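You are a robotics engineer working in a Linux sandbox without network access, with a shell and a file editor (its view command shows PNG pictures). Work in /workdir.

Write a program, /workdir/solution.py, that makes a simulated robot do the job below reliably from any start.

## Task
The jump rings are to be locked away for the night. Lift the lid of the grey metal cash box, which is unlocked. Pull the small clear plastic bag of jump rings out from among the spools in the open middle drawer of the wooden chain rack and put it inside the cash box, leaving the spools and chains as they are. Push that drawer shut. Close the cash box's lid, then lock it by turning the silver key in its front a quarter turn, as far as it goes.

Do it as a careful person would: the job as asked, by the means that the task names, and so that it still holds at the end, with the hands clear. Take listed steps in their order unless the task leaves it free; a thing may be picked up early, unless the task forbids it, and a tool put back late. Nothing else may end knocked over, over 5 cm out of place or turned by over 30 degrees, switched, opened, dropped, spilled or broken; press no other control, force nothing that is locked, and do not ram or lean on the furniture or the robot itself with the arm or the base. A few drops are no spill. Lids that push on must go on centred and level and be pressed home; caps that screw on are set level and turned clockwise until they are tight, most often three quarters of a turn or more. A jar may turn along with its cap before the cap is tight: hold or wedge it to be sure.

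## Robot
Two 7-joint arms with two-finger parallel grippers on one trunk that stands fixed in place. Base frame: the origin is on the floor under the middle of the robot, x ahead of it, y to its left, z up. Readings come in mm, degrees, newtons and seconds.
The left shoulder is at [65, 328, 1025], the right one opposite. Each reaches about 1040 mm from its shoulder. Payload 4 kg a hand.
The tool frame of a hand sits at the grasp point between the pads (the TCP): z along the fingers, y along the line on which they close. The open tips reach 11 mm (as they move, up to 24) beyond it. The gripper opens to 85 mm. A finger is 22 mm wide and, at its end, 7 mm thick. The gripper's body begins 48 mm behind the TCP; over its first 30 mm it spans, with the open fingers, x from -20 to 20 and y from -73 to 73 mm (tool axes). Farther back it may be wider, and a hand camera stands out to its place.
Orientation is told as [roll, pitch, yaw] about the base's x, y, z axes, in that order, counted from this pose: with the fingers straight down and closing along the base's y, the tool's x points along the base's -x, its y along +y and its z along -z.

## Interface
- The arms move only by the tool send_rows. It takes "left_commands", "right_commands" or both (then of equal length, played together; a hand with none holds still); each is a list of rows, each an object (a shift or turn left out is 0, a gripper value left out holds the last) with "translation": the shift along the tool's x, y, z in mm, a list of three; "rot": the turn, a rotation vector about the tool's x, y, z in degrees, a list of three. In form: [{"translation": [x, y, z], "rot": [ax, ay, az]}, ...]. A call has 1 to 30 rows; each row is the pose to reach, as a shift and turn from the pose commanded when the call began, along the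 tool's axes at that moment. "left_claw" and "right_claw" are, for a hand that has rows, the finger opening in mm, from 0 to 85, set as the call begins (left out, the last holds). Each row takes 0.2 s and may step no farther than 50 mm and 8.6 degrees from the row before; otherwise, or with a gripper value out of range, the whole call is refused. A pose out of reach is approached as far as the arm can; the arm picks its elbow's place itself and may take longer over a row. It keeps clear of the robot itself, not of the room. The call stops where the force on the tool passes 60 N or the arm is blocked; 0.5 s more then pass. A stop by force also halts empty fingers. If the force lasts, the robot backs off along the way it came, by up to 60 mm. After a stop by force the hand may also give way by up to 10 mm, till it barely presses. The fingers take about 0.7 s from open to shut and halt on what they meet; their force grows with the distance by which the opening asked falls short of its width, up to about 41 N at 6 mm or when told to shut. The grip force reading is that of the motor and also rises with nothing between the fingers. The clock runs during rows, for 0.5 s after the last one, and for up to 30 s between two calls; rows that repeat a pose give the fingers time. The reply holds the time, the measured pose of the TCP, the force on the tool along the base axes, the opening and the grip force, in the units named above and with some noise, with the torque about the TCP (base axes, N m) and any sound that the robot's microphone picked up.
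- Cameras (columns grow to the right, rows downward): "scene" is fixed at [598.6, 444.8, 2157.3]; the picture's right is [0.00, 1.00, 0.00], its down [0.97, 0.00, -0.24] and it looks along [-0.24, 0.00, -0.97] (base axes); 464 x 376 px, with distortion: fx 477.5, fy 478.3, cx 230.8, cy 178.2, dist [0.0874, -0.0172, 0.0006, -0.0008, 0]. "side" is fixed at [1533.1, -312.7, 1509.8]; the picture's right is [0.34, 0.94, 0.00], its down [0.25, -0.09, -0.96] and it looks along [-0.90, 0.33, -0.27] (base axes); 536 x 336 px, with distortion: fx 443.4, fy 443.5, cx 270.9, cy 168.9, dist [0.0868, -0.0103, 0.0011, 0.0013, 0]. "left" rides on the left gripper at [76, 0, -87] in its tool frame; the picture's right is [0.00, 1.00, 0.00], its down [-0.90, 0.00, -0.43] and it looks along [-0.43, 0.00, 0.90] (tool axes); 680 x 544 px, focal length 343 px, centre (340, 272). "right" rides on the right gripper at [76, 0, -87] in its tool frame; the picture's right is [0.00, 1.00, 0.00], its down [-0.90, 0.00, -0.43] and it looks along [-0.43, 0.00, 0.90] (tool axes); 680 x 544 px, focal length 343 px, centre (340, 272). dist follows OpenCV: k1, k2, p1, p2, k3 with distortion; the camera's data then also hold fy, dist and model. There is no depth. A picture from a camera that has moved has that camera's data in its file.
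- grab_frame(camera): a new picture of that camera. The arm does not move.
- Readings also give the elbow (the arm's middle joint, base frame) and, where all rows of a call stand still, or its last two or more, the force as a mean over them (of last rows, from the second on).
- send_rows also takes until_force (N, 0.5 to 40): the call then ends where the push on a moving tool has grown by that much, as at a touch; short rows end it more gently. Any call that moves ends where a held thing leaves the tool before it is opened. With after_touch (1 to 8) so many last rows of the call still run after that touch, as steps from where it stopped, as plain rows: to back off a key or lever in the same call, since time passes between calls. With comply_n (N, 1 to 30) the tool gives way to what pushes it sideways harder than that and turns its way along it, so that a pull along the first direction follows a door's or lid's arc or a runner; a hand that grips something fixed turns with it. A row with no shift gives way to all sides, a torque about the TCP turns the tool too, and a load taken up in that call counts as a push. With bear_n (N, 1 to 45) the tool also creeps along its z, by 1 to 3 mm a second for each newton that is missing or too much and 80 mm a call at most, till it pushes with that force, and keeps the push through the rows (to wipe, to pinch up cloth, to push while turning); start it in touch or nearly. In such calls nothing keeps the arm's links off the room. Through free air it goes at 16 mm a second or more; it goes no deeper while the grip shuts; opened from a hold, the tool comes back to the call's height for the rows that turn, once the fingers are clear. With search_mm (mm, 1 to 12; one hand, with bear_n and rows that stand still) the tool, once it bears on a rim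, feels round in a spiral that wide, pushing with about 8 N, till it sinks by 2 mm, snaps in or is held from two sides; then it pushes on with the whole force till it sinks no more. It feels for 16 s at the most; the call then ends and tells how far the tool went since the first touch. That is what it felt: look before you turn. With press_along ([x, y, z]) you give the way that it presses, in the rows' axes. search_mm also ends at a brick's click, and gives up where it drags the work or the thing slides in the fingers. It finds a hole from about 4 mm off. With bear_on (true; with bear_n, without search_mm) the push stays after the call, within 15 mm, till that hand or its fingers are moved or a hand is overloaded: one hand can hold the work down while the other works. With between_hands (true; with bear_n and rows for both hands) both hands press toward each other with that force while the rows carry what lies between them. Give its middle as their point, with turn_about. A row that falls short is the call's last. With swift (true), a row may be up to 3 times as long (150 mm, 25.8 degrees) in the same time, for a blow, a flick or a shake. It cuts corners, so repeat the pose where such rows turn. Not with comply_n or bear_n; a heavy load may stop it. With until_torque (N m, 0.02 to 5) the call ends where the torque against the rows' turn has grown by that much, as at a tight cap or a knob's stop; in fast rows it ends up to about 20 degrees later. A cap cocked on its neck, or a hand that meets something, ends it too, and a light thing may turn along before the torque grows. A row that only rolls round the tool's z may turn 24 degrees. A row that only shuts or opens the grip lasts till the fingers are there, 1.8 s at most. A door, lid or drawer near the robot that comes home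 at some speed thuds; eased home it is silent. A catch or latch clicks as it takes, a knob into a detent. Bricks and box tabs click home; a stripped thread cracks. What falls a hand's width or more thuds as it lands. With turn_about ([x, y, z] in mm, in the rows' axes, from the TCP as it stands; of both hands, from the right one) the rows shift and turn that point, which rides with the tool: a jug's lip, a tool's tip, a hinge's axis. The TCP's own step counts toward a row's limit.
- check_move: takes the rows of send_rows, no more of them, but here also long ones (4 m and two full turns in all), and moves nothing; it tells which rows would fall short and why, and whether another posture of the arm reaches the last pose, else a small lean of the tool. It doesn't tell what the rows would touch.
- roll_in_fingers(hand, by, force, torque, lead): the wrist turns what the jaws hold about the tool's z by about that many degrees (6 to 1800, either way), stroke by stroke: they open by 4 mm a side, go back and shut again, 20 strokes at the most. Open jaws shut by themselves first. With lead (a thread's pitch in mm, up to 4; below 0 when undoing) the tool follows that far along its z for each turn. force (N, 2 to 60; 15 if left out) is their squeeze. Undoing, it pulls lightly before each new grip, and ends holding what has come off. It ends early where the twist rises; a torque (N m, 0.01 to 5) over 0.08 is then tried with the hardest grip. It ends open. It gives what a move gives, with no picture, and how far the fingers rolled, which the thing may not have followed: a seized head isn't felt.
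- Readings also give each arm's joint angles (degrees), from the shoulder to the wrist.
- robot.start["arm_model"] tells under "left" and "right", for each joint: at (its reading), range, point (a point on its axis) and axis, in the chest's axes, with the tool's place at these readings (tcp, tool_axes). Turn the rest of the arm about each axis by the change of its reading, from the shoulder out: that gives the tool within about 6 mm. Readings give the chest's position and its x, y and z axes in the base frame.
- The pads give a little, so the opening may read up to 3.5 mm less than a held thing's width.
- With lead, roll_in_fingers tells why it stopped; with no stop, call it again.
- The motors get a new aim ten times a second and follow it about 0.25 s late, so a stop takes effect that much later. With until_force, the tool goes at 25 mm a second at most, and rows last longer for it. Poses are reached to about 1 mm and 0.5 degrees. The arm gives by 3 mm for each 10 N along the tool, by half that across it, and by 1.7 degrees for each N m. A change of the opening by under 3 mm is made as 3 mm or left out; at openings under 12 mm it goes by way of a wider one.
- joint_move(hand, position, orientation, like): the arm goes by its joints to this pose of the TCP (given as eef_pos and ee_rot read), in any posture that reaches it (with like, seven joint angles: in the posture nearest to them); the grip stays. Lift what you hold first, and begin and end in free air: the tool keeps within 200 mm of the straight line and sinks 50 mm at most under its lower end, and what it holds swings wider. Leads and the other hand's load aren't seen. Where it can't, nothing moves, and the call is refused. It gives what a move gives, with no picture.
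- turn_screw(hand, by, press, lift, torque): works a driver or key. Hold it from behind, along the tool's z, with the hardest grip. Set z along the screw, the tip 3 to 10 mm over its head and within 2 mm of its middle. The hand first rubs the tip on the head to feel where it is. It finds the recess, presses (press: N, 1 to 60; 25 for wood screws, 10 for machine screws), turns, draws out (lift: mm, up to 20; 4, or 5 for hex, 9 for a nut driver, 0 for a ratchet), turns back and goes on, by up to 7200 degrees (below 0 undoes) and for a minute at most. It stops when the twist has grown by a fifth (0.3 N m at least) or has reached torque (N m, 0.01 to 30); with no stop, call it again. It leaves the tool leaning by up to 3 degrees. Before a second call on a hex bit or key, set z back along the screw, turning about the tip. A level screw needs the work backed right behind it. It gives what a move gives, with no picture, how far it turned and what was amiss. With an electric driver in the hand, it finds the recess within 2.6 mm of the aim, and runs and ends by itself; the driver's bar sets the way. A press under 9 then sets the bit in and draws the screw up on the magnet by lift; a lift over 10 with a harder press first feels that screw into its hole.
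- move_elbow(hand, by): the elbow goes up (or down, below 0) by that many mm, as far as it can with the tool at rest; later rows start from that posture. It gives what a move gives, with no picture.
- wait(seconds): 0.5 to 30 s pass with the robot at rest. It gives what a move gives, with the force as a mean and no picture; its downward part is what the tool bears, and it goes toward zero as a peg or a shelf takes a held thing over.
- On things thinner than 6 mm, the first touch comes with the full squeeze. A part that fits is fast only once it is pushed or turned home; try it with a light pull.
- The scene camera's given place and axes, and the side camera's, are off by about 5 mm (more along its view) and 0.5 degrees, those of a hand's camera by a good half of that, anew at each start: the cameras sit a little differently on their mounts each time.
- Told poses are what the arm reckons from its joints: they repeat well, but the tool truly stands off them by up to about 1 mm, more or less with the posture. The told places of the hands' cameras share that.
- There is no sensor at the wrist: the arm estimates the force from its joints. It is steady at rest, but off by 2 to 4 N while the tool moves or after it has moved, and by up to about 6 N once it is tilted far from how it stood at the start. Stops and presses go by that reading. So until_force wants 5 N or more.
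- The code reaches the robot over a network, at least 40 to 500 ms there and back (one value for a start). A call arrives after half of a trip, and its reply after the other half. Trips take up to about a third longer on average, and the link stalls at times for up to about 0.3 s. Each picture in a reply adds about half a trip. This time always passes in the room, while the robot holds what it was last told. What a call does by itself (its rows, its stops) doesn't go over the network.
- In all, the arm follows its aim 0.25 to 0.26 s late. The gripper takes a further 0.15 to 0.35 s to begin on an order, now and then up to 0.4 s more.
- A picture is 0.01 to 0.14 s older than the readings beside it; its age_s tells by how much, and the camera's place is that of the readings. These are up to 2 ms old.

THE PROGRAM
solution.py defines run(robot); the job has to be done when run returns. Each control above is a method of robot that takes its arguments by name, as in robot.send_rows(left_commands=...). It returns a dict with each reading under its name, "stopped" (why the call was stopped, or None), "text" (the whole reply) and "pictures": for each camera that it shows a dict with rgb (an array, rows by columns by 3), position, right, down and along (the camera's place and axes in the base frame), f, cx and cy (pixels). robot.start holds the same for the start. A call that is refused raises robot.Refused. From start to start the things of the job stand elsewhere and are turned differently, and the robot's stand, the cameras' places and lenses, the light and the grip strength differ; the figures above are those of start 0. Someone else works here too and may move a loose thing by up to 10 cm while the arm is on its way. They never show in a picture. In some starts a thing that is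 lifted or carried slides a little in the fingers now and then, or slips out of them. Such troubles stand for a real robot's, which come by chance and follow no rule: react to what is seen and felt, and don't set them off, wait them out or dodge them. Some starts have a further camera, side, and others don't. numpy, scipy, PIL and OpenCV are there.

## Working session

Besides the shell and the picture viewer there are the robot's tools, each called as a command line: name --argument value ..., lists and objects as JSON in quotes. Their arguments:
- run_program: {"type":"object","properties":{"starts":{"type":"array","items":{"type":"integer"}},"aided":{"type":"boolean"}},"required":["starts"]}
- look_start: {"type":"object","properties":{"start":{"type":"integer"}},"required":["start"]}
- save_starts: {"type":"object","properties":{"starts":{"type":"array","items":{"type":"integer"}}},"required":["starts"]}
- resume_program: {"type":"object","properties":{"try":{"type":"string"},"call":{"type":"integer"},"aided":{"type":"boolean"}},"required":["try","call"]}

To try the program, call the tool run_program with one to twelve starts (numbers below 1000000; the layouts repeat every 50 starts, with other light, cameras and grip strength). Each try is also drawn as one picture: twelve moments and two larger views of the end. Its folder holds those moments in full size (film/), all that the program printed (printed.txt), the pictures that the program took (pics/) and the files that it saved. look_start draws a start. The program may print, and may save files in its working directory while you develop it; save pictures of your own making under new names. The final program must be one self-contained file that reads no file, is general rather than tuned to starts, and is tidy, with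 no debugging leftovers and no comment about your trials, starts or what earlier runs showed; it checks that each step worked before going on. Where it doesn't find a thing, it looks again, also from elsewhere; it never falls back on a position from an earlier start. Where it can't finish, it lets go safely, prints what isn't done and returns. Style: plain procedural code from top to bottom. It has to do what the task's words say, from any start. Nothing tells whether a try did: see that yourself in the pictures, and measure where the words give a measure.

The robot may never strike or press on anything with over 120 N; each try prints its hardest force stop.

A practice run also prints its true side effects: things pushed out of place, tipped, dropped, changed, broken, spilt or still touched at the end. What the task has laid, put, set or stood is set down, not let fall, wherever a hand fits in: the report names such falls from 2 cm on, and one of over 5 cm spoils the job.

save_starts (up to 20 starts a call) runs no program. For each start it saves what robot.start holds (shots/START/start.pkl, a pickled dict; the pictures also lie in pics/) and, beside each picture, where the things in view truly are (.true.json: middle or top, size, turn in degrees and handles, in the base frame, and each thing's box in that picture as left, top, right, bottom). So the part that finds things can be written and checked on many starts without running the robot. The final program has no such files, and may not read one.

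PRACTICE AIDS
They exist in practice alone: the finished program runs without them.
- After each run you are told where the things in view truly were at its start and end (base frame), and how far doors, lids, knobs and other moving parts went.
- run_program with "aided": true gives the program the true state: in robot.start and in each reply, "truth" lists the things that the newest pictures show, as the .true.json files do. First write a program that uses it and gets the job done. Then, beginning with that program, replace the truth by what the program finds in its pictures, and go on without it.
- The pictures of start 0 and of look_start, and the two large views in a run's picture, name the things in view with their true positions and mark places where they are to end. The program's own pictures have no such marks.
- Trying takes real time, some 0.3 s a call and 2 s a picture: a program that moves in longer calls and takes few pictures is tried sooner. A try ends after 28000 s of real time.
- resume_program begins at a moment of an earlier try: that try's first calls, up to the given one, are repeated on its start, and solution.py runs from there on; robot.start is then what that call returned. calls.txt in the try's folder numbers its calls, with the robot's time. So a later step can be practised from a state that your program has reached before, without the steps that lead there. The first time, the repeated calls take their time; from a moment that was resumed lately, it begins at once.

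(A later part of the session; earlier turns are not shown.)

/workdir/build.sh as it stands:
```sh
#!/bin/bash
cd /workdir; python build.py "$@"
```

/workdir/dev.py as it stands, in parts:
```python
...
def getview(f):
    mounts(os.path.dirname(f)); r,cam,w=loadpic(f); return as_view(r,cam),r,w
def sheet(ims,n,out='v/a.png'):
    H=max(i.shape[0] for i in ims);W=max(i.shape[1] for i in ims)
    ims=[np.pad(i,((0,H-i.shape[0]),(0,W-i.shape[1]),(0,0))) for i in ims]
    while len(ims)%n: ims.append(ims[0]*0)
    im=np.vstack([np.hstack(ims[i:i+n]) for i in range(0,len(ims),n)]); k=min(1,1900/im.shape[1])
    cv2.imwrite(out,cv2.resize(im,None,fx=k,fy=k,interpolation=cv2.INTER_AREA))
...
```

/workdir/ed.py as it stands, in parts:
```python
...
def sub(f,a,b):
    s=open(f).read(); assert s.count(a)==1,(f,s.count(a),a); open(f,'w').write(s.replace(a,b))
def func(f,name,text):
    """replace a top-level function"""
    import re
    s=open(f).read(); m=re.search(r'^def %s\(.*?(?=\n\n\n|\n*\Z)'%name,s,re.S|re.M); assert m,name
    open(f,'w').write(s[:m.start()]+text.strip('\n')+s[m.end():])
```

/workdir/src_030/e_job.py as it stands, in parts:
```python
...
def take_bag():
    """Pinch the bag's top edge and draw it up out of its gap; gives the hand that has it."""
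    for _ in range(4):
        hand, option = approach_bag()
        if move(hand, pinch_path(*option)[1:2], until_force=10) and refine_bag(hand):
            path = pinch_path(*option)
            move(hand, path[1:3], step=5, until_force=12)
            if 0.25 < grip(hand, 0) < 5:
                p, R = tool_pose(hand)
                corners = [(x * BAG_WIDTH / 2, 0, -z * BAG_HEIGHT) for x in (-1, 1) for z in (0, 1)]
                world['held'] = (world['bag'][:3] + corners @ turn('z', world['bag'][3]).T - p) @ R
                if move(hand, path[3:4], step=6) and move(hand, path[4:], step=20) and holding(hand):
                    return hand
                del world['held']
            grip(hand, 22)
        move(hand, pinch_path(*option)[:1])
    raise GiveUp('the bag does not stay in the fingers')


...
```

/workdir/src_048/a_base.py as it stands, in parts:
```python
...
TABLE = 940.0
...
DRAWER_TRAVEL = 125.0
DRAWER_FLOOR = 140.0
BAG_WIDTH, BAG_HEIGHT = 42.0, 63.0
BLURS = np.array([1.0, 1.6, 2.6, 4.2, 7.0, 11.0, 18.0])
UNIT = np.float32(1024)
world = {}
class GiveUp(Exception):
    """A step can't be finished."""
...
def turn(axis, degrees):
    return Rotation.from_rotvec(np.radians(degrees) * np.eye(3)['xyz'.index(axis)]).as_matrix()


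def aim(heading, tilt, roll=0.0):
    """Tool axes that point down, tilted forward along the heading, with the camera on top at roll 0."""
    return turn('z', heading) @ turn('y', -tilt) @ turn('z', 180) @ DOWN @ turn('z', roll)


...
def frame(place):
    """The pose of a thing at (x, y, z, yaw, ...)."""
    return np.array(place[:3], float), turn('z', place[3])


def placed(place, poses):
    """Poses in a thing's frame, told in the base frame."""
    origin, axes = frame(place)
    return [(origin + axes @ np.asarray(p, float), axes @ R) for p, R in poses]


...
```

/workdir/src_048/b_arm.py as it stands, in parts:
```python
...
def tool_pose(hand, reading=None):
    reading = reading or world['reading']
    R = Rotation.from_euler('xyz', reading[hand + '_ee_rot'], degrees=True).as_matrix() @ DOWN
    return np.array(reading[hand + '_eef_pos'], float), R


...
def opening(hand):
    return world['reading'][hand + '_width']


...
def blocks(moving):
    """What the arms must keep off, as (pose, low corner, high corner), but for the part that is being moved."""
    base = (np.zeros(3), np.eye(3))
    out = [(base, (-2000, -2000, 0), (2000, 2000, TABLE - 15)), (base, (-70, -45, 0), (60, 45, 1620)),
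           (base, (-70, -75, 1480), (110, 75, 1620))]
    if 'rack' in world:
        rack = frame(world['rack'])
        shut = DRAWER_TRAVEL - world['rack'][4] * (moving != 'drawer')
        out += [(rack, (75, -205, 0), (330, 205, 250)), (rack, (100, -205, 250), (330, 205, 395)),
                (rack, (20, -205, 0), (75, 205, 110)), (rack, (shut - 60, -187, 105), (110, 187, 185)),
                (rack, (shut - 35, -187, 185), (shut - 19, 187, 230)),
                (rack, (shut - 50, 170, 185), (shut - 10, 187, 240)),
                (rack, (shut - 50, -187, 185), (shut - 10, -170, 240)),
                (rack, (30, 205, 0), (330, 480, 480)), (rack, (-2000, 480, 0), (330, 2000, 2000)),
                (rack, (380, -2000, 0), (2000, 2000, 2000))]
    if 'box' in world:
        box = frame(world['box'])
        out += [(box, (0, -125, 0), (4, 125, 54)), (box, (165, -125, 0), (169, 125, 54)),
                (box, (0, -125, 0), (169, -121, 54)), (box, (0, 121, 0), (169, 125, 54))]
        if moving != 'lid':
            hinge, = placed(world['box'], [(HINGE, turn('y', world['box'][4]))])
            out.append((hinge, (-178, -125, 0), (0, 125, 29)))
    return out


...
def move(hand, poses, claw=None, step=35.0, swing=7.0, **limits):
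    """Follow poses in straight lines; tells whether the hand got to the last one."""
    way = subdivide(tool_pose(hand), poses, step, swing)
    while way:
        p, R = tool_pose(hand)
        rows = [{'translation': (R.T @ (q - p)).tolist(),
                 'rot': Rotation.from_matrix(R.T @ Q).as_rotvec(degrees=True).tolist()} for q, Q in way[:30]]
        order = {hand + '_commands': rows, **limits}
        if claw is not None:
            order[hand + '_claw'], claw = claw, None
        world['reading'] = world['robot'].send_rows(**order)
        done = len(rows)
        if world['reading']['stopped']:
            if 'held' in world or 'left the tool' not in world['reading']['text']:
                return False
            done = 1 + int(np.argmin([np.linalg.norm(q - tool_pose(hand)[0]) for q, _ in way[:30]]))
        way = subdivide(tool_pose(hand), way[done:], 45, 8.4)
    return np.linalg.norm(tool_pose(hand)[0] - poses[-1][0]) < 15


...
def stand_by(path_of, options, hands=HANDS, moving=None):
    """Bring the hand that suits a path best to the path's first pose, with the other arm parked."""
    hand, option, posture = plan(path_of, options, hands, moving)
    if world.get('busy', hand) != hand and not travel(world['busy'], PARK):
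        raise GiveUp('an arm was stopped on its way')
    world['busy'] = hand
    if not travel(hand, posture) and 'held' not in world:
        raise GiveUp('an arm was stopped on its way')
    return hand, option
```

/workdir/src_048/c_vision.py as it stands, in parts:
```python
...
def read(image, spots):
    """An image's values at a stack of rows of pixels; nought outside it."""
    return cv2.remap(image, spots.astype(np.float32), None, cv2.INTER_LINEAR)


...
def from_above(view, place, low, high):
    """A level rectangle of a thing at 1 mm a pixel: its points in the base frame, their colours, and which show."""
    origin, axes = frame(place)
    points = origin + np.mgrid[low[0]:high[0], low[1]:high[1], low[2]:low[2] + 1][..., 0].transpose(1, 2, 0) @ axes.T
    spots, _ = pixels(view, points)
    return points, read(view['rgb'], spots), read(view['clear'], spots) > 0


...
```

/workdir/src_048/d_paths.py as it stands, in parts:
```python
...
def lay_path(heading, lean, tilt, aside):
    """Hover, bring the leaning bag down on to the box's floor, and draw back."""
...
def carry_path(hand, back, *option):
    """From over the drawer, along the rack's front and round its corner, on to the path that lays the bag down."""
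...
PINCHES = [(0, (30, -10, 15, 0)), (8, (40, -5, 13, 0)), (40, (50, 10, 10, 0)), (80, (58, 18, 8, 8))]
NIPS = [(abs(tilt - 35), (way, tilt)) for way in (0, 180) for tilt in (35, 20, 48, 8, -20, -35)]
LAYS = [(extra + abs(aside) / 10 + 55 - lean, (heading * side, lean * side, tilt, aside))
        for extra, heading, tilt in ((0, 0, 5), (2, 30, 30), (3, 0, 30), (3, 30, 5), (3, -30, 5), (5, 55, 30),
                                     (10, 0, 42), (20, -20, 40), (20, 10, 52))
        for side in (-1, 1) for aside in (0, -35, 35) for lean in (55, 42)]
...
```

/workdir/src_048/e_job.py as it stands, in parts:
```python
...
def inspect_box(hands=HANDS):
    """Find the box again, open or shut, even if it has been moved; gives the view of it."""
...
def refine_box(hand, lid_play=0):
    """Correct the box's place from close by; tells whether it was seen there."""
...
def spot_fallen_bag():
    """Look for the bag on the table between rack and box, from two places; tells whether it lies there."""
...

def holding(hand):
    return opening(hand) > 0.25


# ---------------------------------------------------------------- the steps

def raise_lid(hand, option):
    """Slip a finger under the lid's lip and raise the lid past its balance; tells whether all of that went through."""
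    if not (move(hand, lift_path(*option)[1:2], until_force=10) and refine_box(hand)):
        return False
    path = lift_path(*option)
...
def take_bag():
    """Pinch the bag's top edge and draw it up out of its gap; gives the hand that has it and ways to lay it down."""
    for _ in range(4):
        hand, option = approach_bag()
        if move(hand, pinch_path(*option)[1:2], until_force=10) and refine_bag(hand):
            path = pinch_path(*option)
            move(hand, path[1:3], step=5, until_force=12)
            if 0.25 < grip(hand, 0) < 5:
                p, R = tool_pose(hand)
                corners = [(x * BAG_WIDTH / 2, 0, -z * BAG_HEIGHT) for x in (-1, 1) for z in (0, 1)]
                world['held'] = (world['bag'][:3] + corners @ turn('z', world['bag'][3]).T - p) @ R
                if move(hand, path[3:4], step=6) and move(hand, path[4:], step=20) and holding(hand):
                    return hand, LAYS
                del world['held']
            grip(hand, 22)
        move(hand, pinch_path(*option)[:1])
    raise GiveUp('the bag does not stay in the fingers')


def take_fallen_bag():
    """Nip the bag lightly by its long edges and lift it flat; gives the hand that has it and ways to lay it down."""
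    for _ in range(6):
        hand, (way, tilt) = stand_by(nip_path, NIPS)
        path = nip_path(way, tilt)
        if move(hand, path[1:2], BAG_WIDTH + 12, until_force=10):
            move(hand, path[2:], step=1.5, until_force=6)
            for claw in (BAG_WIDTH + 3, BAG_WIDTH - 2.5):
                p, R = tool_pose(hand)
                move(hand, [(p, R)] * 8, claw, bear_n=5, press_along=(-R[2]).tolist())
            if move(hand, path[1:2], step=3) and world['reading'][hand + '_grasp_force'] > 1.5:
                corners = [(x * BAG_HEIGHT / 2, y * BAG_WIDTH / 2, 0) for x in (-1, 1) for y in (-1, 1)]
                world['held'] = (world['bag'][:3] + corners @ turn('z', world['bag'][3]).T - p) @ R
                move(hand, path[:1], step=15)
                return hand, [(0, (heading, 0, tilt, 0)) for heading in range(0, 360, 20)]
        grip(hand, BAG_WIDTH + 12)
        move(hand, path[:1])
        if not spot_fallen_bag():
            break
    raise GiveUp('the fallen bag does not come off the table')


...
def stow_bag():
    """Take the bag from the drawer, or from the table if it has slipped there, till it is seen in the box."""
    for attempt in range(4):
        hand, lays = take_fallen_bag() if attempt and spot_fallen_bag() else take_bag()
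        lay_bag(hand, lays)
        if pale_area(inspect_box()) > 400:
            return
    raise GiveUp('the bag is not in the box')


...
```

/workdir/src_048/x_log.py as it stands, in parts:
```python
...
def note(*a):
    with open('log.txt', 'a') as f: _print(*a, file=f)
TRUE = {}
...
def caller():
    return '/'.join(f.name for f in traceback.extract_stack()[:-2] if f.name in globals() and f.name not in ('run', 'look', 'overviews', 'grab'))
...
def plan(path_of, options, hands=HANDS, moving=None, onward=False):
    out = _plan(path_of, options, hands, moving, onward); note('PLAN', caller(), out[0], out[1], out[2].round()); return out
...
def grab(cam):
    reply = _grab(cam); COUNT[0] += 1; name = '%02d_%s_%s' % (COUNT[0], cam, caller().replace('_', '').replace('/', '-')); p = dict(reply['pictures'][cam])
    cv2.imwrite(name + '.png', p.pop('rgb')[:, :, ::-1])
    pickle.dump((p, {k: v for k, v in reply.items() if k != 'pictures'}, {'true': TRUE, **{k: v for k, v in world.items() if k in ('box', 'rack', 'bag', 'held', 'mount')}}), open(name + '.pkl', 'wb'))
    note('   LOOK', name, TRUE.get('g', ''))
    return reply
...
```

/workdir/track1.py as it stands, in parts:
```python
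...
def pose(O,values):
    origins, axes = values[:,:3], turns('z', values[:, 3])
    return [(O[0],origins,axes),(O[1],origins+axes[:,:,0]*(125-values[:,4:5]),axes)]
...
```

```bash
cd /workdir && cat dev.py | head -50; cat ed.py; ls runs/046_start*/ | head -50; cat src/y_model.py | cut -c1-200 | head
```

```text
import re,sys,time,pickle,glob,os
exec(''.join(open('/workdir/src/'+f).read() for f in ('a_base.py','b_arm.py','c_vision.py','d_paths.py')))
np.set_printoptions(precision=1,suppress=True,linewidth=220)
def loadpic(f):
    f=f[:-4]; c,r,w=pickle.load(open(f+'.pkl','rb')); cam=os.path.basename(f).split('_')[1]
    c=dict(c,rgb=cv2.imread(f+'.png')[:,:,::-1]); r=dict(r,pictures={cam:c})
    if cam in HANDS and cam+'_ee_rot' not in r:
        d=os.path.dirname(f); L=open(d+'/log.txt' if os.path.exists(d+'/log.txt') else d+'/printed.txt').read().split('\n')
        i=[k for k,l in enumerate(L) if 'LOOK '+os.path.basename(f) in l][0]
        m=[m for m in (re.match(r' *\d+ [sj] %s t\d+ \[(.*?)\] F .*? w (\S+)'%cam[0],l) for l in L[:i]) if m][-1]
        a=np.radians(25.47); C=np.array([[0,1,0],[-np.cos(a),0,-np.sin(a)],[-np.sin(a),0,np.cos(a)]])
        R=np.array([c[k] for k in ('right','down','along')]).T@C
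        r[cam+'_eef_pos']=np.array(m[1].split(),float); r[cam+'_width']=float(m[2]); r[cam+'_ee_rot']=Rotation.from_matrix(R@DOWN).as_euler('xyz',degrees=True)
    return r,cam,w
def draw(view,parts,k=2):
    im=cv2.resize(view['rgb'][:,:,::-1],None,fx=k,fy=k,interpolation=cv2.INTER_CUBIC)
    for o,org,ax in parts:
        P=org[0]+o[:,0]@ax[0].T; rel=(P-view['eye'])@ax[0]; fac=np.minimum((rel*o[:,2]).sum(1),(rel*o[:,3]).sum(1))<0
        for (u,v),ok in zip(pixels(view,P)[0],fac):
            if ok and abs(u)<2000 and abs(v)<2000: cv2.circle(im,(int(((u+.5)*k-.5)*8),int(((v+.5)*k-.5)*8)),9,(0,0,255),-1,cv2.LINE_AA,3)
    return im
def truebox(r):
    T={t['name']:t for t in r['truth']}
    if 'cash box lid' not in T: return None
    l=T['cash box lid']; yaw=np.degrees(np.arctan2(-l['axis'][0],l['axis'][1]))
    box=np.array([*(np.array(l['pivot'])-turn('z',yaw)@HINGE)[:2],yaw,l['now'],90.])
    if 'cash box key' in T:
        k=np.array(T['cash box key']['pivot']); d=l['pivot']-k; box[2]=(yaw+np.degrees(np.arctan2(d[1],d[0])))/2; box[:2]=k[:2]; box[4]=T['cash box key']['now']
    return np.r_[box[:2],TABLE,box[2:]]
_M={}
def mounts(run):
    f=run+'/mount.pkl'
    if not os.path.exists(f):
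        pickle.dump({h:calibrate(h,[loadpic(glob.glob(run+'/*_%s_survey.png'%h)[0])[0]]) for h in HANDS},open(f,'wb'))
    world['mount']=pickle.load(open(f,'rb')); return world['mount']
def getview(f):
    mounts(os.path.dirname(f)); r,cam,w=loadpic(f); return as_view(r,cam),r,w
def sheet(ims,n,out='v/a.png'):
    H=max(i.shape[0] for i in ims);W=max(i.shape[1] for i in ims)
    ims=[np.pad(i,((0,H-i.shape[0]),(0,W-i.shape[1]),(0,0))) for i in ims]
    while len(ims)%n: ims.append(ims[0]*0)
    im=np.vstack([np.hstack(ims[i:i+n]) for i in range(0,len(ims),n)]); k=min(1,1900/im.shape[1])
    cv2.imwrite(out,cv2.resize(im,None,fx=k,fy=k,interpolation=cv2.INTER_AREA))
def truerack(r,w):
    T={t['name']:t for t in r['truth']}; k=w['rack']
    return np.array([k[0],k[1],TABLE,k[2],T['middle chain drawer']['now'] if 'middle chain drawer' in T else k[3]])
A,B,C,D,E,X=('/workdir/src/'+f for f in ('a_base.py','b_arm.py','c_vision.py','d_paths.py','e_job.py','x_log.py'))
def sub(f,a,b):
    s=open(f).read(); assert s.count(a)==1,(f,s.count(a),a); open(f,'w').write(s.replace(a,b))
def func(f,name,text):
    """replace a top-level function"""
    import re
    s=open(f).read(); m=re.search(r'^def %s\(.*?(?=\n\n\n|\n*\Z)'%name,s,re.S|re.M); assert m,name
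    open(f,'w').write(s[:m.start()]+text.strip('\n')+s[m.end():])
runs/046_start228/:
01_left_unfold.pkl
01_left_unfold.png
02_right_unfold.pkl
02_right_unfold.png
03_scene_survey.pkl
03_scene_survey.png
04_side_survey.pkl
04_side_survey.png
05_left_survey.pkl
05_left_survey.png
06_right_survey.pkl
06_right_survey.png
07_left_survey-inspectrack.pkl
07_left_survey-inspectrack.png
08_left_survey-inspectbox.pkl
08_left_survey-inspectbox.png
09_left_openlid-approachbox-refinebox.pkl
09_left_openlid-approachbox-refinebox.png
10_left_openlid-raiselid-refinebox.pkl
10_left_openlid-raiselid-refinebox.png
11_left_openlid-inspectbox.pkl
11_left_openlid-inspectbox.png
12_left_stowbag-takebag-approachbag.pkl
12_left_stowbag-takebag-approachbag.png
13_left_stowbag-takebag-approachbag.pkl
13_left_stowbag-takebag-approachbag.png
14_left_stowbag-takebag-approachbag.pkl
14_left_stowbag-takebag-approachbag.png
15_left_stowbag-takebag-approachbag-refinebag.pkl
15_left_stowbag-takebag-approachbag-refinebag.png
16_left_stowbag-takebag-refinebag.pkl
16_left_stowbag-takebag-refinebag.png
17_left_stowbag-laybag-refinebox.pkl
17_left_stowbag-laybag-refinebox.png
18_left_stowbag-inspectbox.pkl
18_left_stowbag-inspectbox.png
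19_left_shutdrawer-inspectdrawer.pkl
19_left_shutdrawer-inspectdrawer.png
20_left_closelid-inspectbox.pkl
20_left_closelid-inspectbox.png
21_left_closelid-approachbox-refinebox.pkl
21_left_closelid-approachbox-refinebox.png
22_left_closelid-lowerlid-refinebox.pkl
22_left_closelid-lowerlid-refinebox.png
23_left_closelid-lowerlid-refinebox.pkl
23_left_closelid-lowerlid-refinebox.png
24_left_closelid-lowerlid-refinebox.pkl
24_left_closelid-lowerlid-refinebox.png
25_left_closelid-lowerlid-refinebox.pkl

MODEL = {'left': {'at': [-108.52, -19.69, -78.38, 89.85, -19.34, 93.98, -150.55], 'range': [[-175.0, 175.0], [-126.0, 126.0], [-175.0, 175.0], [2.0, 145.0], [-175.0, 175.0], [-117.0, 117.0], [-175.0, 
```

```bash
cd /workdir && mkdir -p v && cat > _t.py <<'E'
exec(open('dev.py').read())
fs=sorted(glob.glob('runs/04[0-9]_*/*spotfallen*.png')+glob.glob('runs/03[56]_*/*spotfallen*.png'))
print(len(fs))
fs=sorted(glob.glob('runs/0[34][0-9]_*/11_*openlid-inspectbox.png'))
seen=set(); ims=[]
for f in fs:
    s=int(f.split('start')[1].split('/')[0])%50
    if s in seen: continue
    seen.add(s)
    try: v,r,w=getview(f)
    except Exception as e: print(f,e); continue
    rack=w['rack']
    pts,rgb,clear=from_above(v,rack,(-170,-720,0),(200,-150))
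    im=np.ascontiguousarray(rgb[::-1,::-1,::-1])
    for x in (0,-50): cv2.line(im,(0,199-x),(570,199-x),(0,0,255),1)
    cv2.putText(im,'%d yaw %.0f x %.0f'%(s,rack[3],rack[0]),(5,20),0,0.7,(0,255,0),2)
    ims.append(im)
    if len(ims)==16: break
sheet(ims,4)
E
python _t.py
```

```text
11
```

View /workdir/v/a.png

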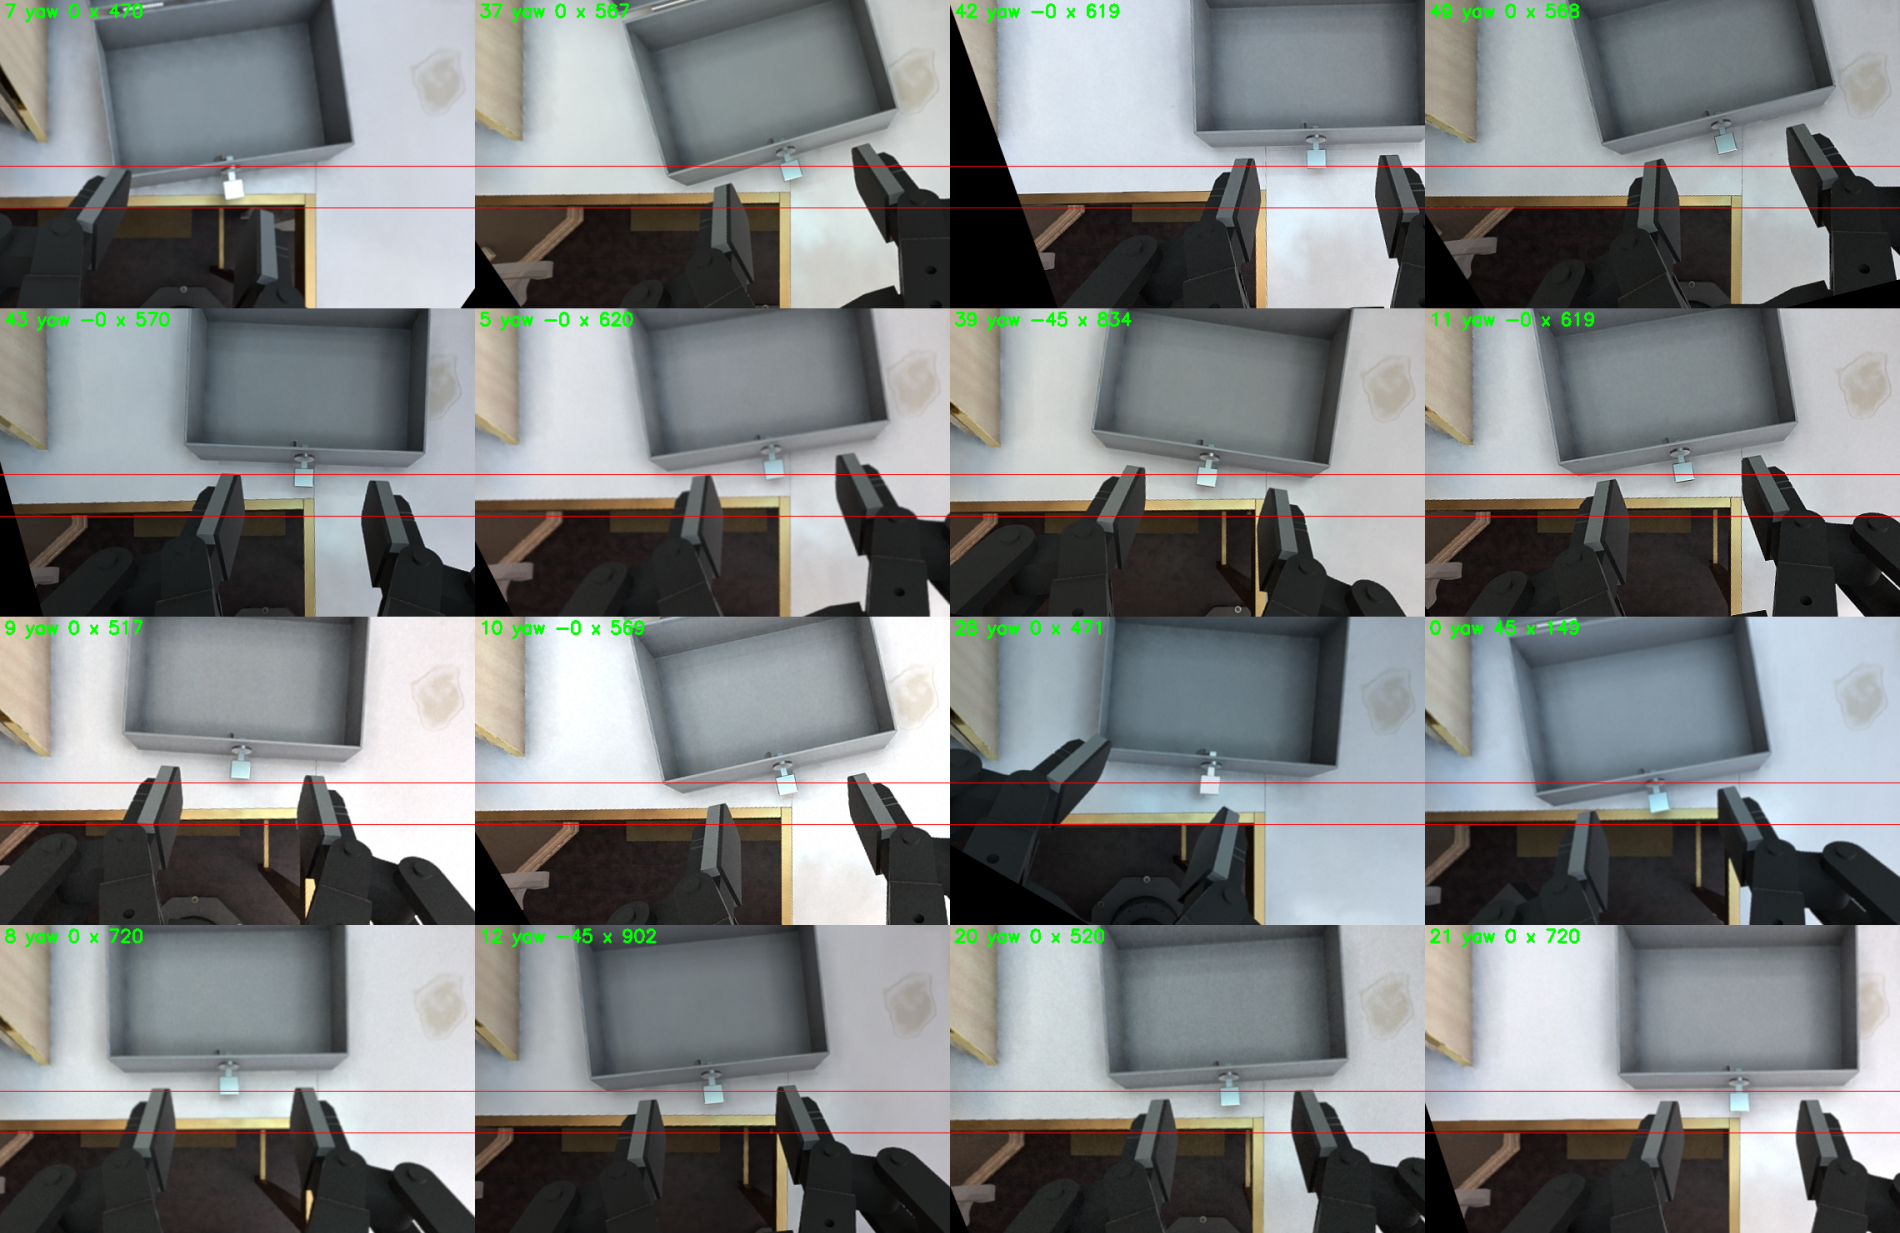

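```bash
cd /workdir && cat > _e.py <<'E'
exec(open('ed.py').read())
sub(A,"DRAWER_FLOOR = 140.0\n","DRAWER_FLOOR = 140.0\nTABLE_EDGE = -32.0\n")
sub(B,"""    out = [(base, (-2000, -2000, 0), (2000, 2000, TABLE - 15)), (base, (-70, -45, 0), (60, 45, 1620)),
""","""    lowest = TABLE - (120 if moving == 'bag' else 15)
    out = [(base, (-2000, -2000, 0), (2000, 2000, lowest)), (base, (-70, -45, 0), (60, 45, 1620)),
""")
sub(B,"""                (rack, (380, -2000, 0), (2000, 2000, 2000))]
""","""                (rack, (380, -2000, 0), (2000, 2000, 2000)), (rack, (TABLE_EDGE, -520, -200), (380, 480, -15)),
                (rack, (-200, -2000, -200), (380, -520, -15))]
""")
func(D,'nip_path','''
def slide_path(heading, tilt):
    """Hover, stand over the fallen bag, press on it, and slide it nearly half way over the table's front edge."""
    origin, axes = frame(world['rack'])
    R = aim(heading, tilt)
    tcp = (8, 0, 0) + 11 * R[:, 0] - 24 * R[:, 2]
    there = (world['bag'][:3] - origin) @ axes
    stops = [there + (-30, 0, 110), there + (0, 0, 10), there - (0, 0, 6), (TABLE_EDGE + 7, PICK_UP_Y, 0)]
    return placed(world['rack'], [(tcp + stop, R) for stop in stops])


def overhang_path(heading, roll):
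    """Hover, come level with the table, bring the pads over and under the bag as far as the edge, and lift it."""
    R = aim(heading, 90, roll)
    tcp = np.array([TABLE_EDGE, PICK_UP_Y, 1.5]) - 24 * R[:, 2]
    stops = [(-60, 110), (-60, 0), (-25, 0), (5, 0), (-15, 25), (-15, 130)]
    return placed(world['rack'], [(tcp + ahead * R[:, 2] + (0, 0, up), R) for ahead, up in stops])
''')
sub(A,"TABLE_EDGE = -32.0\n","TABLE_EDGE = -32.0\nPICK_UP_Y = -260.0\n")
sub(D,"NIPS = [(abs(tilt - 35), (way, tilt)) for way in (0, 180) for tilt in (35, 20, 48, 8, -20, -35)]\n",
"""SLIDES = [(abs(heading) / 3 + abs(tilt - 35), (heading, tilt)) for heading in (0, -20, 20) for tilt in (35, 20, 48)]
OVERHANGS = [(abs(heading), (heading, roll)) for heading in (0, -20, 20, -40, 40) for roll in (-90, 90)]
""")
func(E,'take_fallen_bag','''
def slide_fallen_bag():
    """Press on the bag with the finger tips and slide it to where it stands out over the table's edge."""
    hand, option = stand_by(slide_path, SLIDES)
    path = slide_path(*option)
    if move(hand, path[1:2], 14, until_force=10):
        move(hand, path[2:3], step=1.5, until_force=6)
        p, R = tool_pose(hand)
        move(hand, [(p, R)] * 3 + [(np.r_[path[3][0][:2], p[2]], R)], step=6, bear_n=7, press_along=(-R[2]).tolist())
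        world['bag'][:2] += (tool_pose(hand)[0] - p)[:2]
    p, R = tool_pose(hand)
    move(hand, [(p + (0, 0, 12), R), (p + (0, 0, 70) - 50 * R[:, 2], R)], step=12)


def take_fallen_bag():
    """Slide the bag to the table's edge and pinch it by its faces; gives the hand that has it."""
    for _ in range(3):
        slide_fallen_bag()
        hand, option = stand_by(overhang_path, OVERHANGS, moving='bag')
        path = overhang_path(*option)
        if move(hand, path[1:3], 24, step=20):
            move(hand, path[3:4], step=2, until_force=7)
            p, R = tool_pose(hand)
            move(hand, [(p - 4 * R[:, 2], R)])
            if 0.25 < grip(hand, 0) < 5:
                hold(hand, [(x * BAG_HEIGHT / 2, y * BAG_WIDTH / 2, 0) for x in (-1, 1) for y in (-1, 1)])
                if move(hand, path[4:5], step=5) and move(hand, path[5:], step=20) and holding(hand):
                    return hand
                del world['held']
            grip(hand, 24)
        move(hand, path[1::-1])
        if not spot_fallen_bag():
            break
    raise GiveUp('the fallen bag does not come off the table')
''')
func(E,'holding','''
def holding(hand):
    return opening(hand) > 0.25


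def hold(hand, corners):
    """Note where the bag's corners, told in its own frame, lie in the tool's frame."""
    (origin, axes), (p, R) = frame(world['bag']), tool_pose(hand)
    world['held'] = (origin + corners @ axes.T - p) @ R
''')
sub(E,"""                p, R = tool_pose(hand)
                corners = [(x * BAG_WIDTH / 2, 0, -z * BAG_HEIGHT) for x in (-1, 1) for z in (0, 1)]
                world['held'] = (world['bag'][:3] + corners @ turn('z', world['bag'][3]).T - p) @ R
""","""                hold(hand, [(x * BAG_WIDTH / 2, 0, -z * BAG_HEIGHT) for x in (-1, 1) for z in (0, 1)])
""")
sub(E,"                    return hand, LAYS\n","                    return hand\n")
sub(E,"gives the hand that has it and ways to lay it down.","gives the hand that has it.")
func(E,'lay_bag','''
def carry_bag(hand):
    """Carry the bag from the drawer to the box, low over drawer and table; gives the way to lay it down."""
    carries = [(extra + back / 4, (back, *option)) for extra, option in LAYS for back in (0, 70, 150)]
    _, (back, *option), _ = plan(lambda *o: carry_path(hand, *o), carries, (hand,), onward=True)
    move(hand, carry_path(hand, back, *option)[1:3], step=25, swing=5)
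    return option


def lay_bag(hand, option):
    """Lay the bag on the box's floor, if it is still in the fingers."""
    if holding(hand) and not refine_box(hand):
        inspect_box((hand,))
        _, option = stand_by(lay_path, LAYS, (hand,))
    path = lay_path(*option)
    if holding(hand) and move(hand, path[1:2], step=20):
        move(hand, path[2:3], step=1.5, until_force=6)
        del world['held']
        for wider in (11, 14):
            grip(hand, opening(hand) + wider)
        move(hand, path[3:], step=20)
    world.pop('held', None)
''')
sub(E,"""        hand, lays = take_fallen_bag() if attempt and spot_fallen_bag() else take_bag()
        lay_bag(hand, lays)
""","""        if attempt and spot_fallen_bag():
            hand, option = stand_by(lay_path, LAYS, (take_fallen_bag(),))
        else:
            hand = take_bag()
            option = carry_bag(hand)
        lay_bag(hand, option)
""")
E
python _e.py
cat > src/z_drop.py <<'E'

_carry_bag, _fit_flat = carry_bag, fit_fallen_bag
def inrack(p):
    o, A = frame(TRUE.get('rack', world['rack'])); return (np.array(p) - o) @ A
def fit_fallen_bag(view):
    place, q = _fit_flat(view); o, A = frame(world['rack']); g = TRUE['g']
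    note('   FIT flat', (place[:3] - o) @ A, round(place[3] - world['rack'][3]), 'q %.2f' % q, 'err', (place[:3] - g[0]) @ turn('z', place[3]), round((place[3] - g[1] + 180) % 180 - 90, 1), 'true', inrack(g[0])); return place, q
DROPPED = []
def carry_bag(hand):
    if DROPPED: return _carry_bag(hand)
    DROPPED.append(1); rng = np.random.default_rng(int(world['reading']['clock'] * 1000))
    o, A = frame(world['rack']); b = world['box']; wall = ((b[:3] + turn('z', b[3]) @ (40, 125, 0) - o) @ A)[1]
    spot = o + A @ (rng.uniform(10, 80), min(-255, (wall - 209) / 2 + rng.uniform(-15, 15)), 0)
    def path(heading, lean, tilt):
        R = turn('z', world['rack'][3] + heading) @ turn('x', lean) @ aim(0, tilt); c = world['held'] @ R.T
        t = spot - np.r_[c.mean(0)[:2], c[:, 2].min() - 6]; return [(t + (0, 0, 200) - 50 * A[:, 0], R), (t + (0, 0, 60), R), (t, R)]
    _, op = stand_by(path, [(rng.uniform(0, 25), (h, l, t)) for h in (-30, 0, 30, 60) for l in (0, 20, -20) for t in (15, 35)], (hand,))
    P = path(*op); move(hand, P[1:], step=25)
    grip(hand, 14); world['robot'].wait(seconds=1); move(hand, P[1::-1], 0); return LAYS[0][1]
_slide, _grip = slide_fallen_bag, grip
def slide_fallen_bag():
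    _slide(); grab(world['busy']); note('   SLID', inrack(TRUE['g'][0]), TRUE['g'][1:], 'thought', inrack(world['bag'][:3]))
def grip(hand, claw):
    if caller().endswith('take_fallen_bag'):
        p, R = tool_pose(hand); note('   TIP', inrack(p + 24 * R[:, 2])); grab(hand)
    return _grip(hand, claw)
def shut_drawer(): raise GiveUp('test ends')
def let_go(): pass
E
./build.sh src/x_log.py src/z_drop.py | grep -v unused
```

```text
(no output)
```

run_program --starts '[237,242]' --aided true

```text
start 237: the program ran to its end; ended at 330 s after 114 calls; force stops 0; side effects: none; picture: runs/050_start237/film.png
truly, at the start (base frame, mm): cash box lid middle [658.0, -146.0, 1016.0], turned to -0.0 degrees (shut 0.0, open 105.0); small bag of jump rings middle [610.0, 400.0, 1111.0], turned 31.0 degrees; middle chain drawer middle [571.0, 359.0, 1106.0], slid to 125.0 (shut 0.0, open 125.0); cash box key middle [570.0, -165.0, 969.0], turned to 90.0 degrees (shut 0.0, open 90.0); gold rolo chain middle [529.0, 393.0, 1124.0]; blue enamel chain middle [529.0, 275.0, 1124.0]; green bead chain middle [529.0, 255.0, 1123.0]; gold wheat chain middle [530.0, 415.0, 1127.0]; right looped gold chain middle [532.0, 294.0, 1064.0]; left looped gold chain middle [532.0, 418.0, 1062.0]; fine gold chain middle [529.0, 494.0, 1124.0]; green enamel chain spool middle [596.0, 371.0, 1102.0], turned -90.0 degrees; red enamel chain spool middle [596.0, 302.0, 1109.0], turned -90.0 degrees; gold rolo chain spool middle [595.0, 407.0, 1102.0], turned -90.0 degrees; garnet bead chain spool middle [595.0, 229.0, 1102.0], turned -90.0 degrees; gold cable chain spool middle [596.0, 441.0, 1102.0], turned -90.0 degrees
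truly, at the end (base frame, mm): cash box lid middle [785.0, -109.0, 1075.0], turned to 105.0 degrees (shut 0.0, open 105.0); small bag of jump rings middle [563.0, 93.0, 940.0], turned 25.0 degrees; cash box top [665.0, -142.0, 943.0], turned -74.0 degrees; middle chain drawer middle [571.0, 359.0, 1106.0], slid to 125.0 (shut 0.0, open 125.0); cash box key middle [571.0, -166.0, 969.0], turned to 90.0 degrees (shut 0.0, open 90.0)
truly, parts that move: cash box lid turns from 0 (shut) to 105 (open) degrees: -0 at the start, -0 to 105 on the way, 105 at the end; middle chain drawer slides from 0 (shut) to 125 (open) mm: 125 at the start, 125 to 125 on the way, 125 at the end; cash box key turns from 0 (shut) to 90 (open) degrees: 90 at the start, 90 to 90 on the way, 90 at the end; welder power key slides from 0 (shut) to 2 (open) mm: -0 at the start, -0 to -0 on the way, -0 at the end; top chain drawer slides from 0 (shut) to 125 (open) mm: 0 at the start, 0 to 0 on the way, 0 at the end; bottom chain drawer slides from 0 (shut) to 125 (open) mm: 0 at the start, 0 to 0 on the way, 0 at the end
Not done: put the bag in it, shut the drawer, close the lid, lock the box (the fallen bag does not come off the table).

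start 242: the program ran to its end; ended at 304 s after 121 calls; force stops 0; side effects: none; picture: runs/050_start242/film.png
truly, at the start (base frame, mm): cash box lid middle [722.0, -330.0, 1016.0], turned to -0.0 degrees (shut 0.0, open 105.0); small bag of jump rings middle [660.0, 300.0, 1111.0], turned 31.0 degrees; middle chain drawer middle [621.0, 259.0, 1106.0], slid to 125.0 (shut 0.0, open 125.0); cash box key middle [632.0, -327.0, 969.0], turned to 90.0 degrees (shut 0.0, open 90.0); gold ring chain middle [580.0, 354.0, 1125.0]; gold figaro chain middle [580.0, 273.0, 1125.0]; left looped gold chain middle [582.0, 318.0, 1062.0]; green bead chain middle [579.0, 155.0, 1123.0]; gold cable chain spool middle [646.0, 341.0, 1102.0], turned -90.0 degrees; gold rolo chain spool middle [645.0, 307.0, 1102.0], turned -90.0 degrees; gold ring chain spool middle [650.0, 373.0, 1102.0], turned -90.0 degrees; green enamel chain spool middle [646.0, 271.0, 1102.0], turned -90.0 degrees; gold bar chain spool middle [644.0, 410.0, 1102.0], turned -90.0 degrees; red enamel chain spool middle [646.0, 202.0, 1109.0], turned -90.0 degrees; gold wheat chain spool middle [678.0, 325.0, 1102.0], turned -90.0 degrees; short empty spool middle [677.0, 357.0, 1093.0], turned -90.0 degrees
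truly, at the end (base frame, mm): cash box lid middle [855.0, -327.0, 1075.0], turned to 105.0 degrees (shut 0.0, open 105.0); small bag of jump rings middle [607.0, -5.0, 940.0], turned 1.0 degrees; cash box top [731.0, -329.0, 943.0], turned -89.0 degrees; middle chain drawer middle [621.0, 259.0, 1106.0], slid to 125.0 (shut 0.0, open 125.0); cash box key middle [633.0, -327.0, 969.0], turned to 90.0 degrees (shut 0.0, open 90.0)
truly, parts that move: cash box lid turns from 0 (shut) to 105 (open) degrees: -0 at the start, -0 to 105 on the way, 105 at the end; middle chain drawer slides from 0 (shut) to 125 (open) mm: 125 at the start, 125 to 125 on the way, 125 at the end; cash box key turns from 0 (shut) to 90 (open) degrees: 90 at the start, 90 to 90 on the way, 90 at the end; welder power key slides from 0 (shut) to 2 (open) mm: -0 at the start, -0 to -0 on the way, -0 at the end; weld energy dial turns from 0 (shut) to 90 (open) degrees: 0 at the start, 0 to 0 on the way, 0 at the end; bottom chain drawer slides from 0 (shut) to 125 (open) mm: 0 at the start, 0 to 0 on the way, 0 at the end
Not done: put the bag in it, shut the drawer, close the lid, lock the box (the fallen bag does not come off the table).
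```

```bash
cd /workdir && cat > fl2.sh <<'E'
for d in runs/$1_*; do echo == $d; sed -n '/FIT flat/,$p' $d/log.txt | sed 's/ q \[[^]]*\]//; s/stow_bag\///; s/take_fallen_bag/tfb/;s/the commanded pose.*//;s/stopped in row//; s/the force on the tool changed by as much as was asked/touch/' | grep -v "${2:-LOOK\| j [lr] }" | cut -c1-170 | head -${3:-45}; done
E
bash fl2.sh 050 "" 36
```

```text
== runs/050_start237
   FIT flat [  46. -275.    0.] 120 q 0.72 err [ 0.7 -0.6 -0.7] 0.8 true [  44. -275.    0.]
PLAN tfb/slide_fallen_bag/slide_fallen_bag/stand_by left (0, 35) [ 35.  18.   0.  90.  27.  46. -49.]
 57 s l t169 [617.7  85.  975.7] F [-0.4  0.4  2.7] w 14.1 
 58 s l t172 [618.7  85.1 967.1] F [-0.7 -0.4  3.8] w 14.1 [" 10 (left hand): touch; 
 59 s l t176 [549.4  99.4 967.2] F [ 2.7 -0.4  7.9] w 14.1 
 60 s l t179 [ 518.5   99.4 1074.7] F [-0.7  0.6  1.4] w 14.1 
   SLID [  -8. -265.    0.] (31.0, 90, [940.0, 941.0]) thought [ -25.1 -259.8   -0.7]
PLAN tfb/stand_by right (0, 90) [ 70.  45. -13. 108. 104.  93. 119.]
 66 s r t197 [488.1  99.6 941.3] F [ 0.6  0.2 -1.4] w 24.4 
 67 s r t199 [499.   99.2 940.5] F [ 0.1 -0.5 -2.1] w 24.4 [" 9 (right hand): touch; 
 68 s r t200 [495.7  99.6 941.4] F [ 0.5 -0.3 -0.8] w 24.4 
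   TIP [ -51.3 -259.3    1.5]
 70 s r t202 [495.8  99.6 941.1] F [-0.1 -0.2 -1.4] w 0.0 
   TIP [ -51.2 -259.3    1.2]
 72 s r t204 [495.8  99.6 941.1] F [-0.2 -0.2 -1.3] w 24.1 
 73 s r t206 [ 452.9   99.4 1050.9] F [ 1.9 -0.2 -2.4] w 24.1 
PLAN tfb/spot_fallen_bag/stand_by right (0, 45) [ 64.  19.  -1.  91.  49.  58. -87.]
   FIT flat [  -5. -263.    0.] 122 q 0.85 err [ 1.8 -2.5 -0.7] 1.2 true [  -8. -265.    0.]
PLAN tfb/slide_fallen_bag/slide_fallen_bag/stand_by right (0, 35) [ 57.  30.   3.  71.  30.  61. -65.]
 78 s r t227 [566.9  97.1 976.3] F [-0.1 -0.4 -2.3] w 14.1 
 79 s r t230 [568.1  97.2 967.7] F [ 0.8  0.  -0.7] w 14.1 [" 12 (right hand): touch; 
 80 s r t232 [551.   98.5 967.4] F [ 7.  -0.9  7.5] w 14.1 
 81 s r t235 [ 518.7   99.1 1070.5] F [ 0.   0.2 -2.7] w 14.1 
   SLID [  -8. -266.    0.] (28.0, 90, [940.0, 941.0]) thought [ -24.  -260.9   -0.7]
PLAN tfb/stand_by right (0, 90) [ 70.  45. -13. 108. 104.  93. 119.]
 85 s r t250 [488.5  99.9 940.8] F [ 1.1  0.6 -0.9] w 24.1 
 86 s r t252 [498.8  98.2 941.1] F [-0.8 -0.1 -1.2] w 24.1 [" 8 (right hand): touch; 
 87 s r t253 [495.2  99.1 940.9] F [ 1.4  1.5 -0.7] w 24.1 
   TIP [ -51.8 -259.8    0.9]
 89 s r t255 [495.4  99.  941.1] F [ 1.3  1.5 -0.8] w 0.0 
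   TIP [ -51.6 -259.9    1.1]
 91 s r t256 [495.4  99.  941.1] F [ 1.3  1.4 -0.8] w 24.1 
 92 s r t258 [ 452.    99.  1050.3] F [ 1.   1.6 -1.9] w 24.1 
PLAN tfb/spot_fallen_bag/stand_by right (0, 45) [ 64.  19.  -1.  91.  49.  58. -87.]
   FIT flat [  -6. -265.    0.] 118 q 0.79 err [ 1.5 -1.  -0.7] 0.0 true [  -8. -266.    0.]
PLAN tfb/slide_fallen_bag/slide_fallen_bag/stand_by right (0, 35) [ 57.  30.   3.  71.  30.  60. -65.]
== runs/050_start242
   FIT flat [ 111. -319.    0.] 88 q 0.49 err [ 0.5 -0.5 -0.8] 0.0 true [ 107. -319.    0.]
PLAN tfb/slide_fallen_bag/slide_fallen_bag/stand_by left (0, 35) [ 41.  44.   3.  46.  22.  63. -44.]
 54 s l t154 [731.7 -59.3 975.1] F [-0.4  0.6  0.9] w 14.0 
 55 s l t157 [731.9 -60.3 967.5] F [-1.5 -0.8  2.9] w 14.0 [" 11 (left hand): touch; 
 56 s l t164 [598.4   0.3 967.5] F [ 3.7 -2.4  7.6] w 13.6 
 57 s l t166 [ 567.4    0.9 1073.5] F [-1.2 -0.4 -0.7] w 14.0 
   SLID [ -14. -265.    0.] (1.0, 90, [940.0, 941.0]) thought [ -26.  -258.    -0.8]
PLAN tfb/stand_by left (0, -90) [ 66.  39.  -2. 124. -68. -85. -74.]
 60 s l t176 [537.4   0.2 940.6] F [ 0.9 -0.9  0.3] w 24.0 
 61 s l t179 [549.3   0.5 941.1] F [-1.6 -0.4 -0.6] w 24.0 [" 9 (left hand): touch; 
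 62 s l t179 [545.5   0.4 941.1] F [ 0.5 -0.7  0.2] w 24.0 
   TIP [ -51.5 -258.6    1.1]
 64 s l t181 [545.7   0.6 941.3] F [ 1.6 -0.7  0.1] w 0.0 
   TIP [ -51.3 -258.6    1.3]
 66 s l t182 [545.7   0.6 941.3] F [ 1.7 -0.8 -0.1] w 24.0 
 67 s l t184 [ 500.8   -0.2 1050.5] F [ 0.8  0.  -0.7] w 24.0 
PLAN tfb/spot_fallen_bag/stand_by left (0, 45) [ 58.  19.   1.  90.  47.  53. -81.]
   FIT flat [ -11. -265.    0.] 91 q 0.36 err [ 0.9  0.3 -0.8] 0.2 true [ -14. -265.    0.]
PLAN tfb/spot_fallen_bag/stand_by left (-25, 45) [ 38.   7.  -0. 106.  23.  24. -30.]
   FIT flat [ -11. -266.    0.] 91 q 0.54 err [-0.1  0.3 -0.8] 0.1 true [ -14. -265.    0.]
PLAN tfb/slide_fallen_bag/slide_fallen_bag/stand_by left (0, 35) [ 46.  25.   2.  80.  29.  52. -57.]
 76 s l t208 [609.3  -6.7 975.2] F [ 0.1 -0.5 -0.3] w 14.0 
 77 s l t210 [609.8  -6.6 967.4] F [-0.2 -1.   0.3] w 14.0 [" 10 (left hand): touch; 
 78 s l t212 [598.3  -1.6 967.2] F [ 4.4 -1.1  6.3] w 13.6 
 79 s l t214 [ 567.8   -0.  1072.2] F [-0.5 -0.5  0.7] w 14.0 
   SLID [ -14. -265.    0.] (1.0, 90, [940.0, 941.0]) thought [ -25.8 -260.1   -0.8]
PLAN tfb/stand_by left (0, -90) [ 66.  39.  -2. 124. -68. -85. -74.]
 83 s l t226 [537.1   0.6 941.5] F [-1.2 -1.7 -0.7] w 24.0 
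 84 s l t228 [549.2   0.1 940.6] F [-2.8 -1.7  0.3] w 24.0 [" 9 (left hand): touch; 
 85 s l t229 [545.3   0.3 940.3] F [-0.8 -1.5  0. ] w 24.0 
   TIP [ -51.7 -258.8    0.3]
 87 s l t230 [545.5   0.3 940.5] F [-1.1 -1.7 -0.3] w 0.0 
   TIP [ -51.5 -258.8    0.5]
 89 s l t232 [545.5   0.3 940.5] F [-1.1 -1.5 -0.4] w 24.0 
 90 s l t234 [ 501.1    0.5 1050.5] F [-0.1 -0.3 -0.8] w 24.0 
PLAN tfb/spot_fallen_bag/stand_by left (0, 45) [ 58.  19.   1.  90.  47.  53. -81.]
```

```bash
cd /workdir && ls runs/050_start237/*.png | sed -n '17,30p'; cat > _t.py <<'E'
exec(open('dev.py').read())
ims=[]
for d in ('runs/050_start237','runs/050_start242'):
    f=sorted(glob.glob(d+'/*takefallenbag-spotfallenbag.png'))[0]
    v,r,w=getview(f)
    pts,rgb,clear=from_above(v,w['true']['rack'],(-70,-330,0),(50,-190))
    im=cv2.resize(np.ascontiguousarray(rgb[::-1,::-1,::-1]),None,fx=4.5,fy=4.5,interpolation=cv2.INTER_CUBIC)
    for x in (0,-30,-40,-50): cv2.line(im,(0,int((49.5-x)*4.5)),(40,int((49.5-x)*4.5)),(0,0,255),1)
    ims.append(im)
    f=sorted(glob.glob(d+'/*takefallenbag.png'))[0]; ims.append(cv2.imread(f))
sheet(ims,2)
E
python _t.py
```

```text
runs/050_start237/17_left_stowbag-inspectbox.png
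runs/050_start237/18_left_stowbag-spotfallenbag.png
runs/050_start237/19_left_stowbag-takefallenbag-slidefallenbag.png
runs/050_start237/20_right_stowbag-takefallenbag-grip.png
runs/050_start237/21_right_stowbag-takefallenbag-grip.png
runs/050_start237/22_right_stowbag-takefallenbag-spotfallenbag.png
runs/050_start237/23_right_stowbag-takefallenbag-slidefallenbag.png
runs/050_start237/24_right_stowbag-takefallenbag-grip.png
runs/050_start237/25_right_stowbag-takefallenbag-grip.png
runs/050_start237/26_right_stowbag-takefallenbag-spotfallenbag.png
runs/050_start237/27_right_stowbag-takefallenbag-slidefallenbag.png
runs/050_start237/28_right_stowbag-takefallenbag-grip.png
runs/050_start237/29_right_stowbag-takefallenbag-grip.png
runs/050_start237/30_right_stowbag-takefallenbag-spotfallenbag.pngTraceback (most recent call last):
  File "/workdir/_t.py", line 10, in <module>
    f=sorted(glob.glob(d+'/*takefallenbag.png'))[0]; ims.append(cv2.imread(f))
      ~~~~~~~~~~~~~~~~~~~~~~~~~~~~~~~~~~~~~~~~~~^^^
IndexError: list index out of range
```

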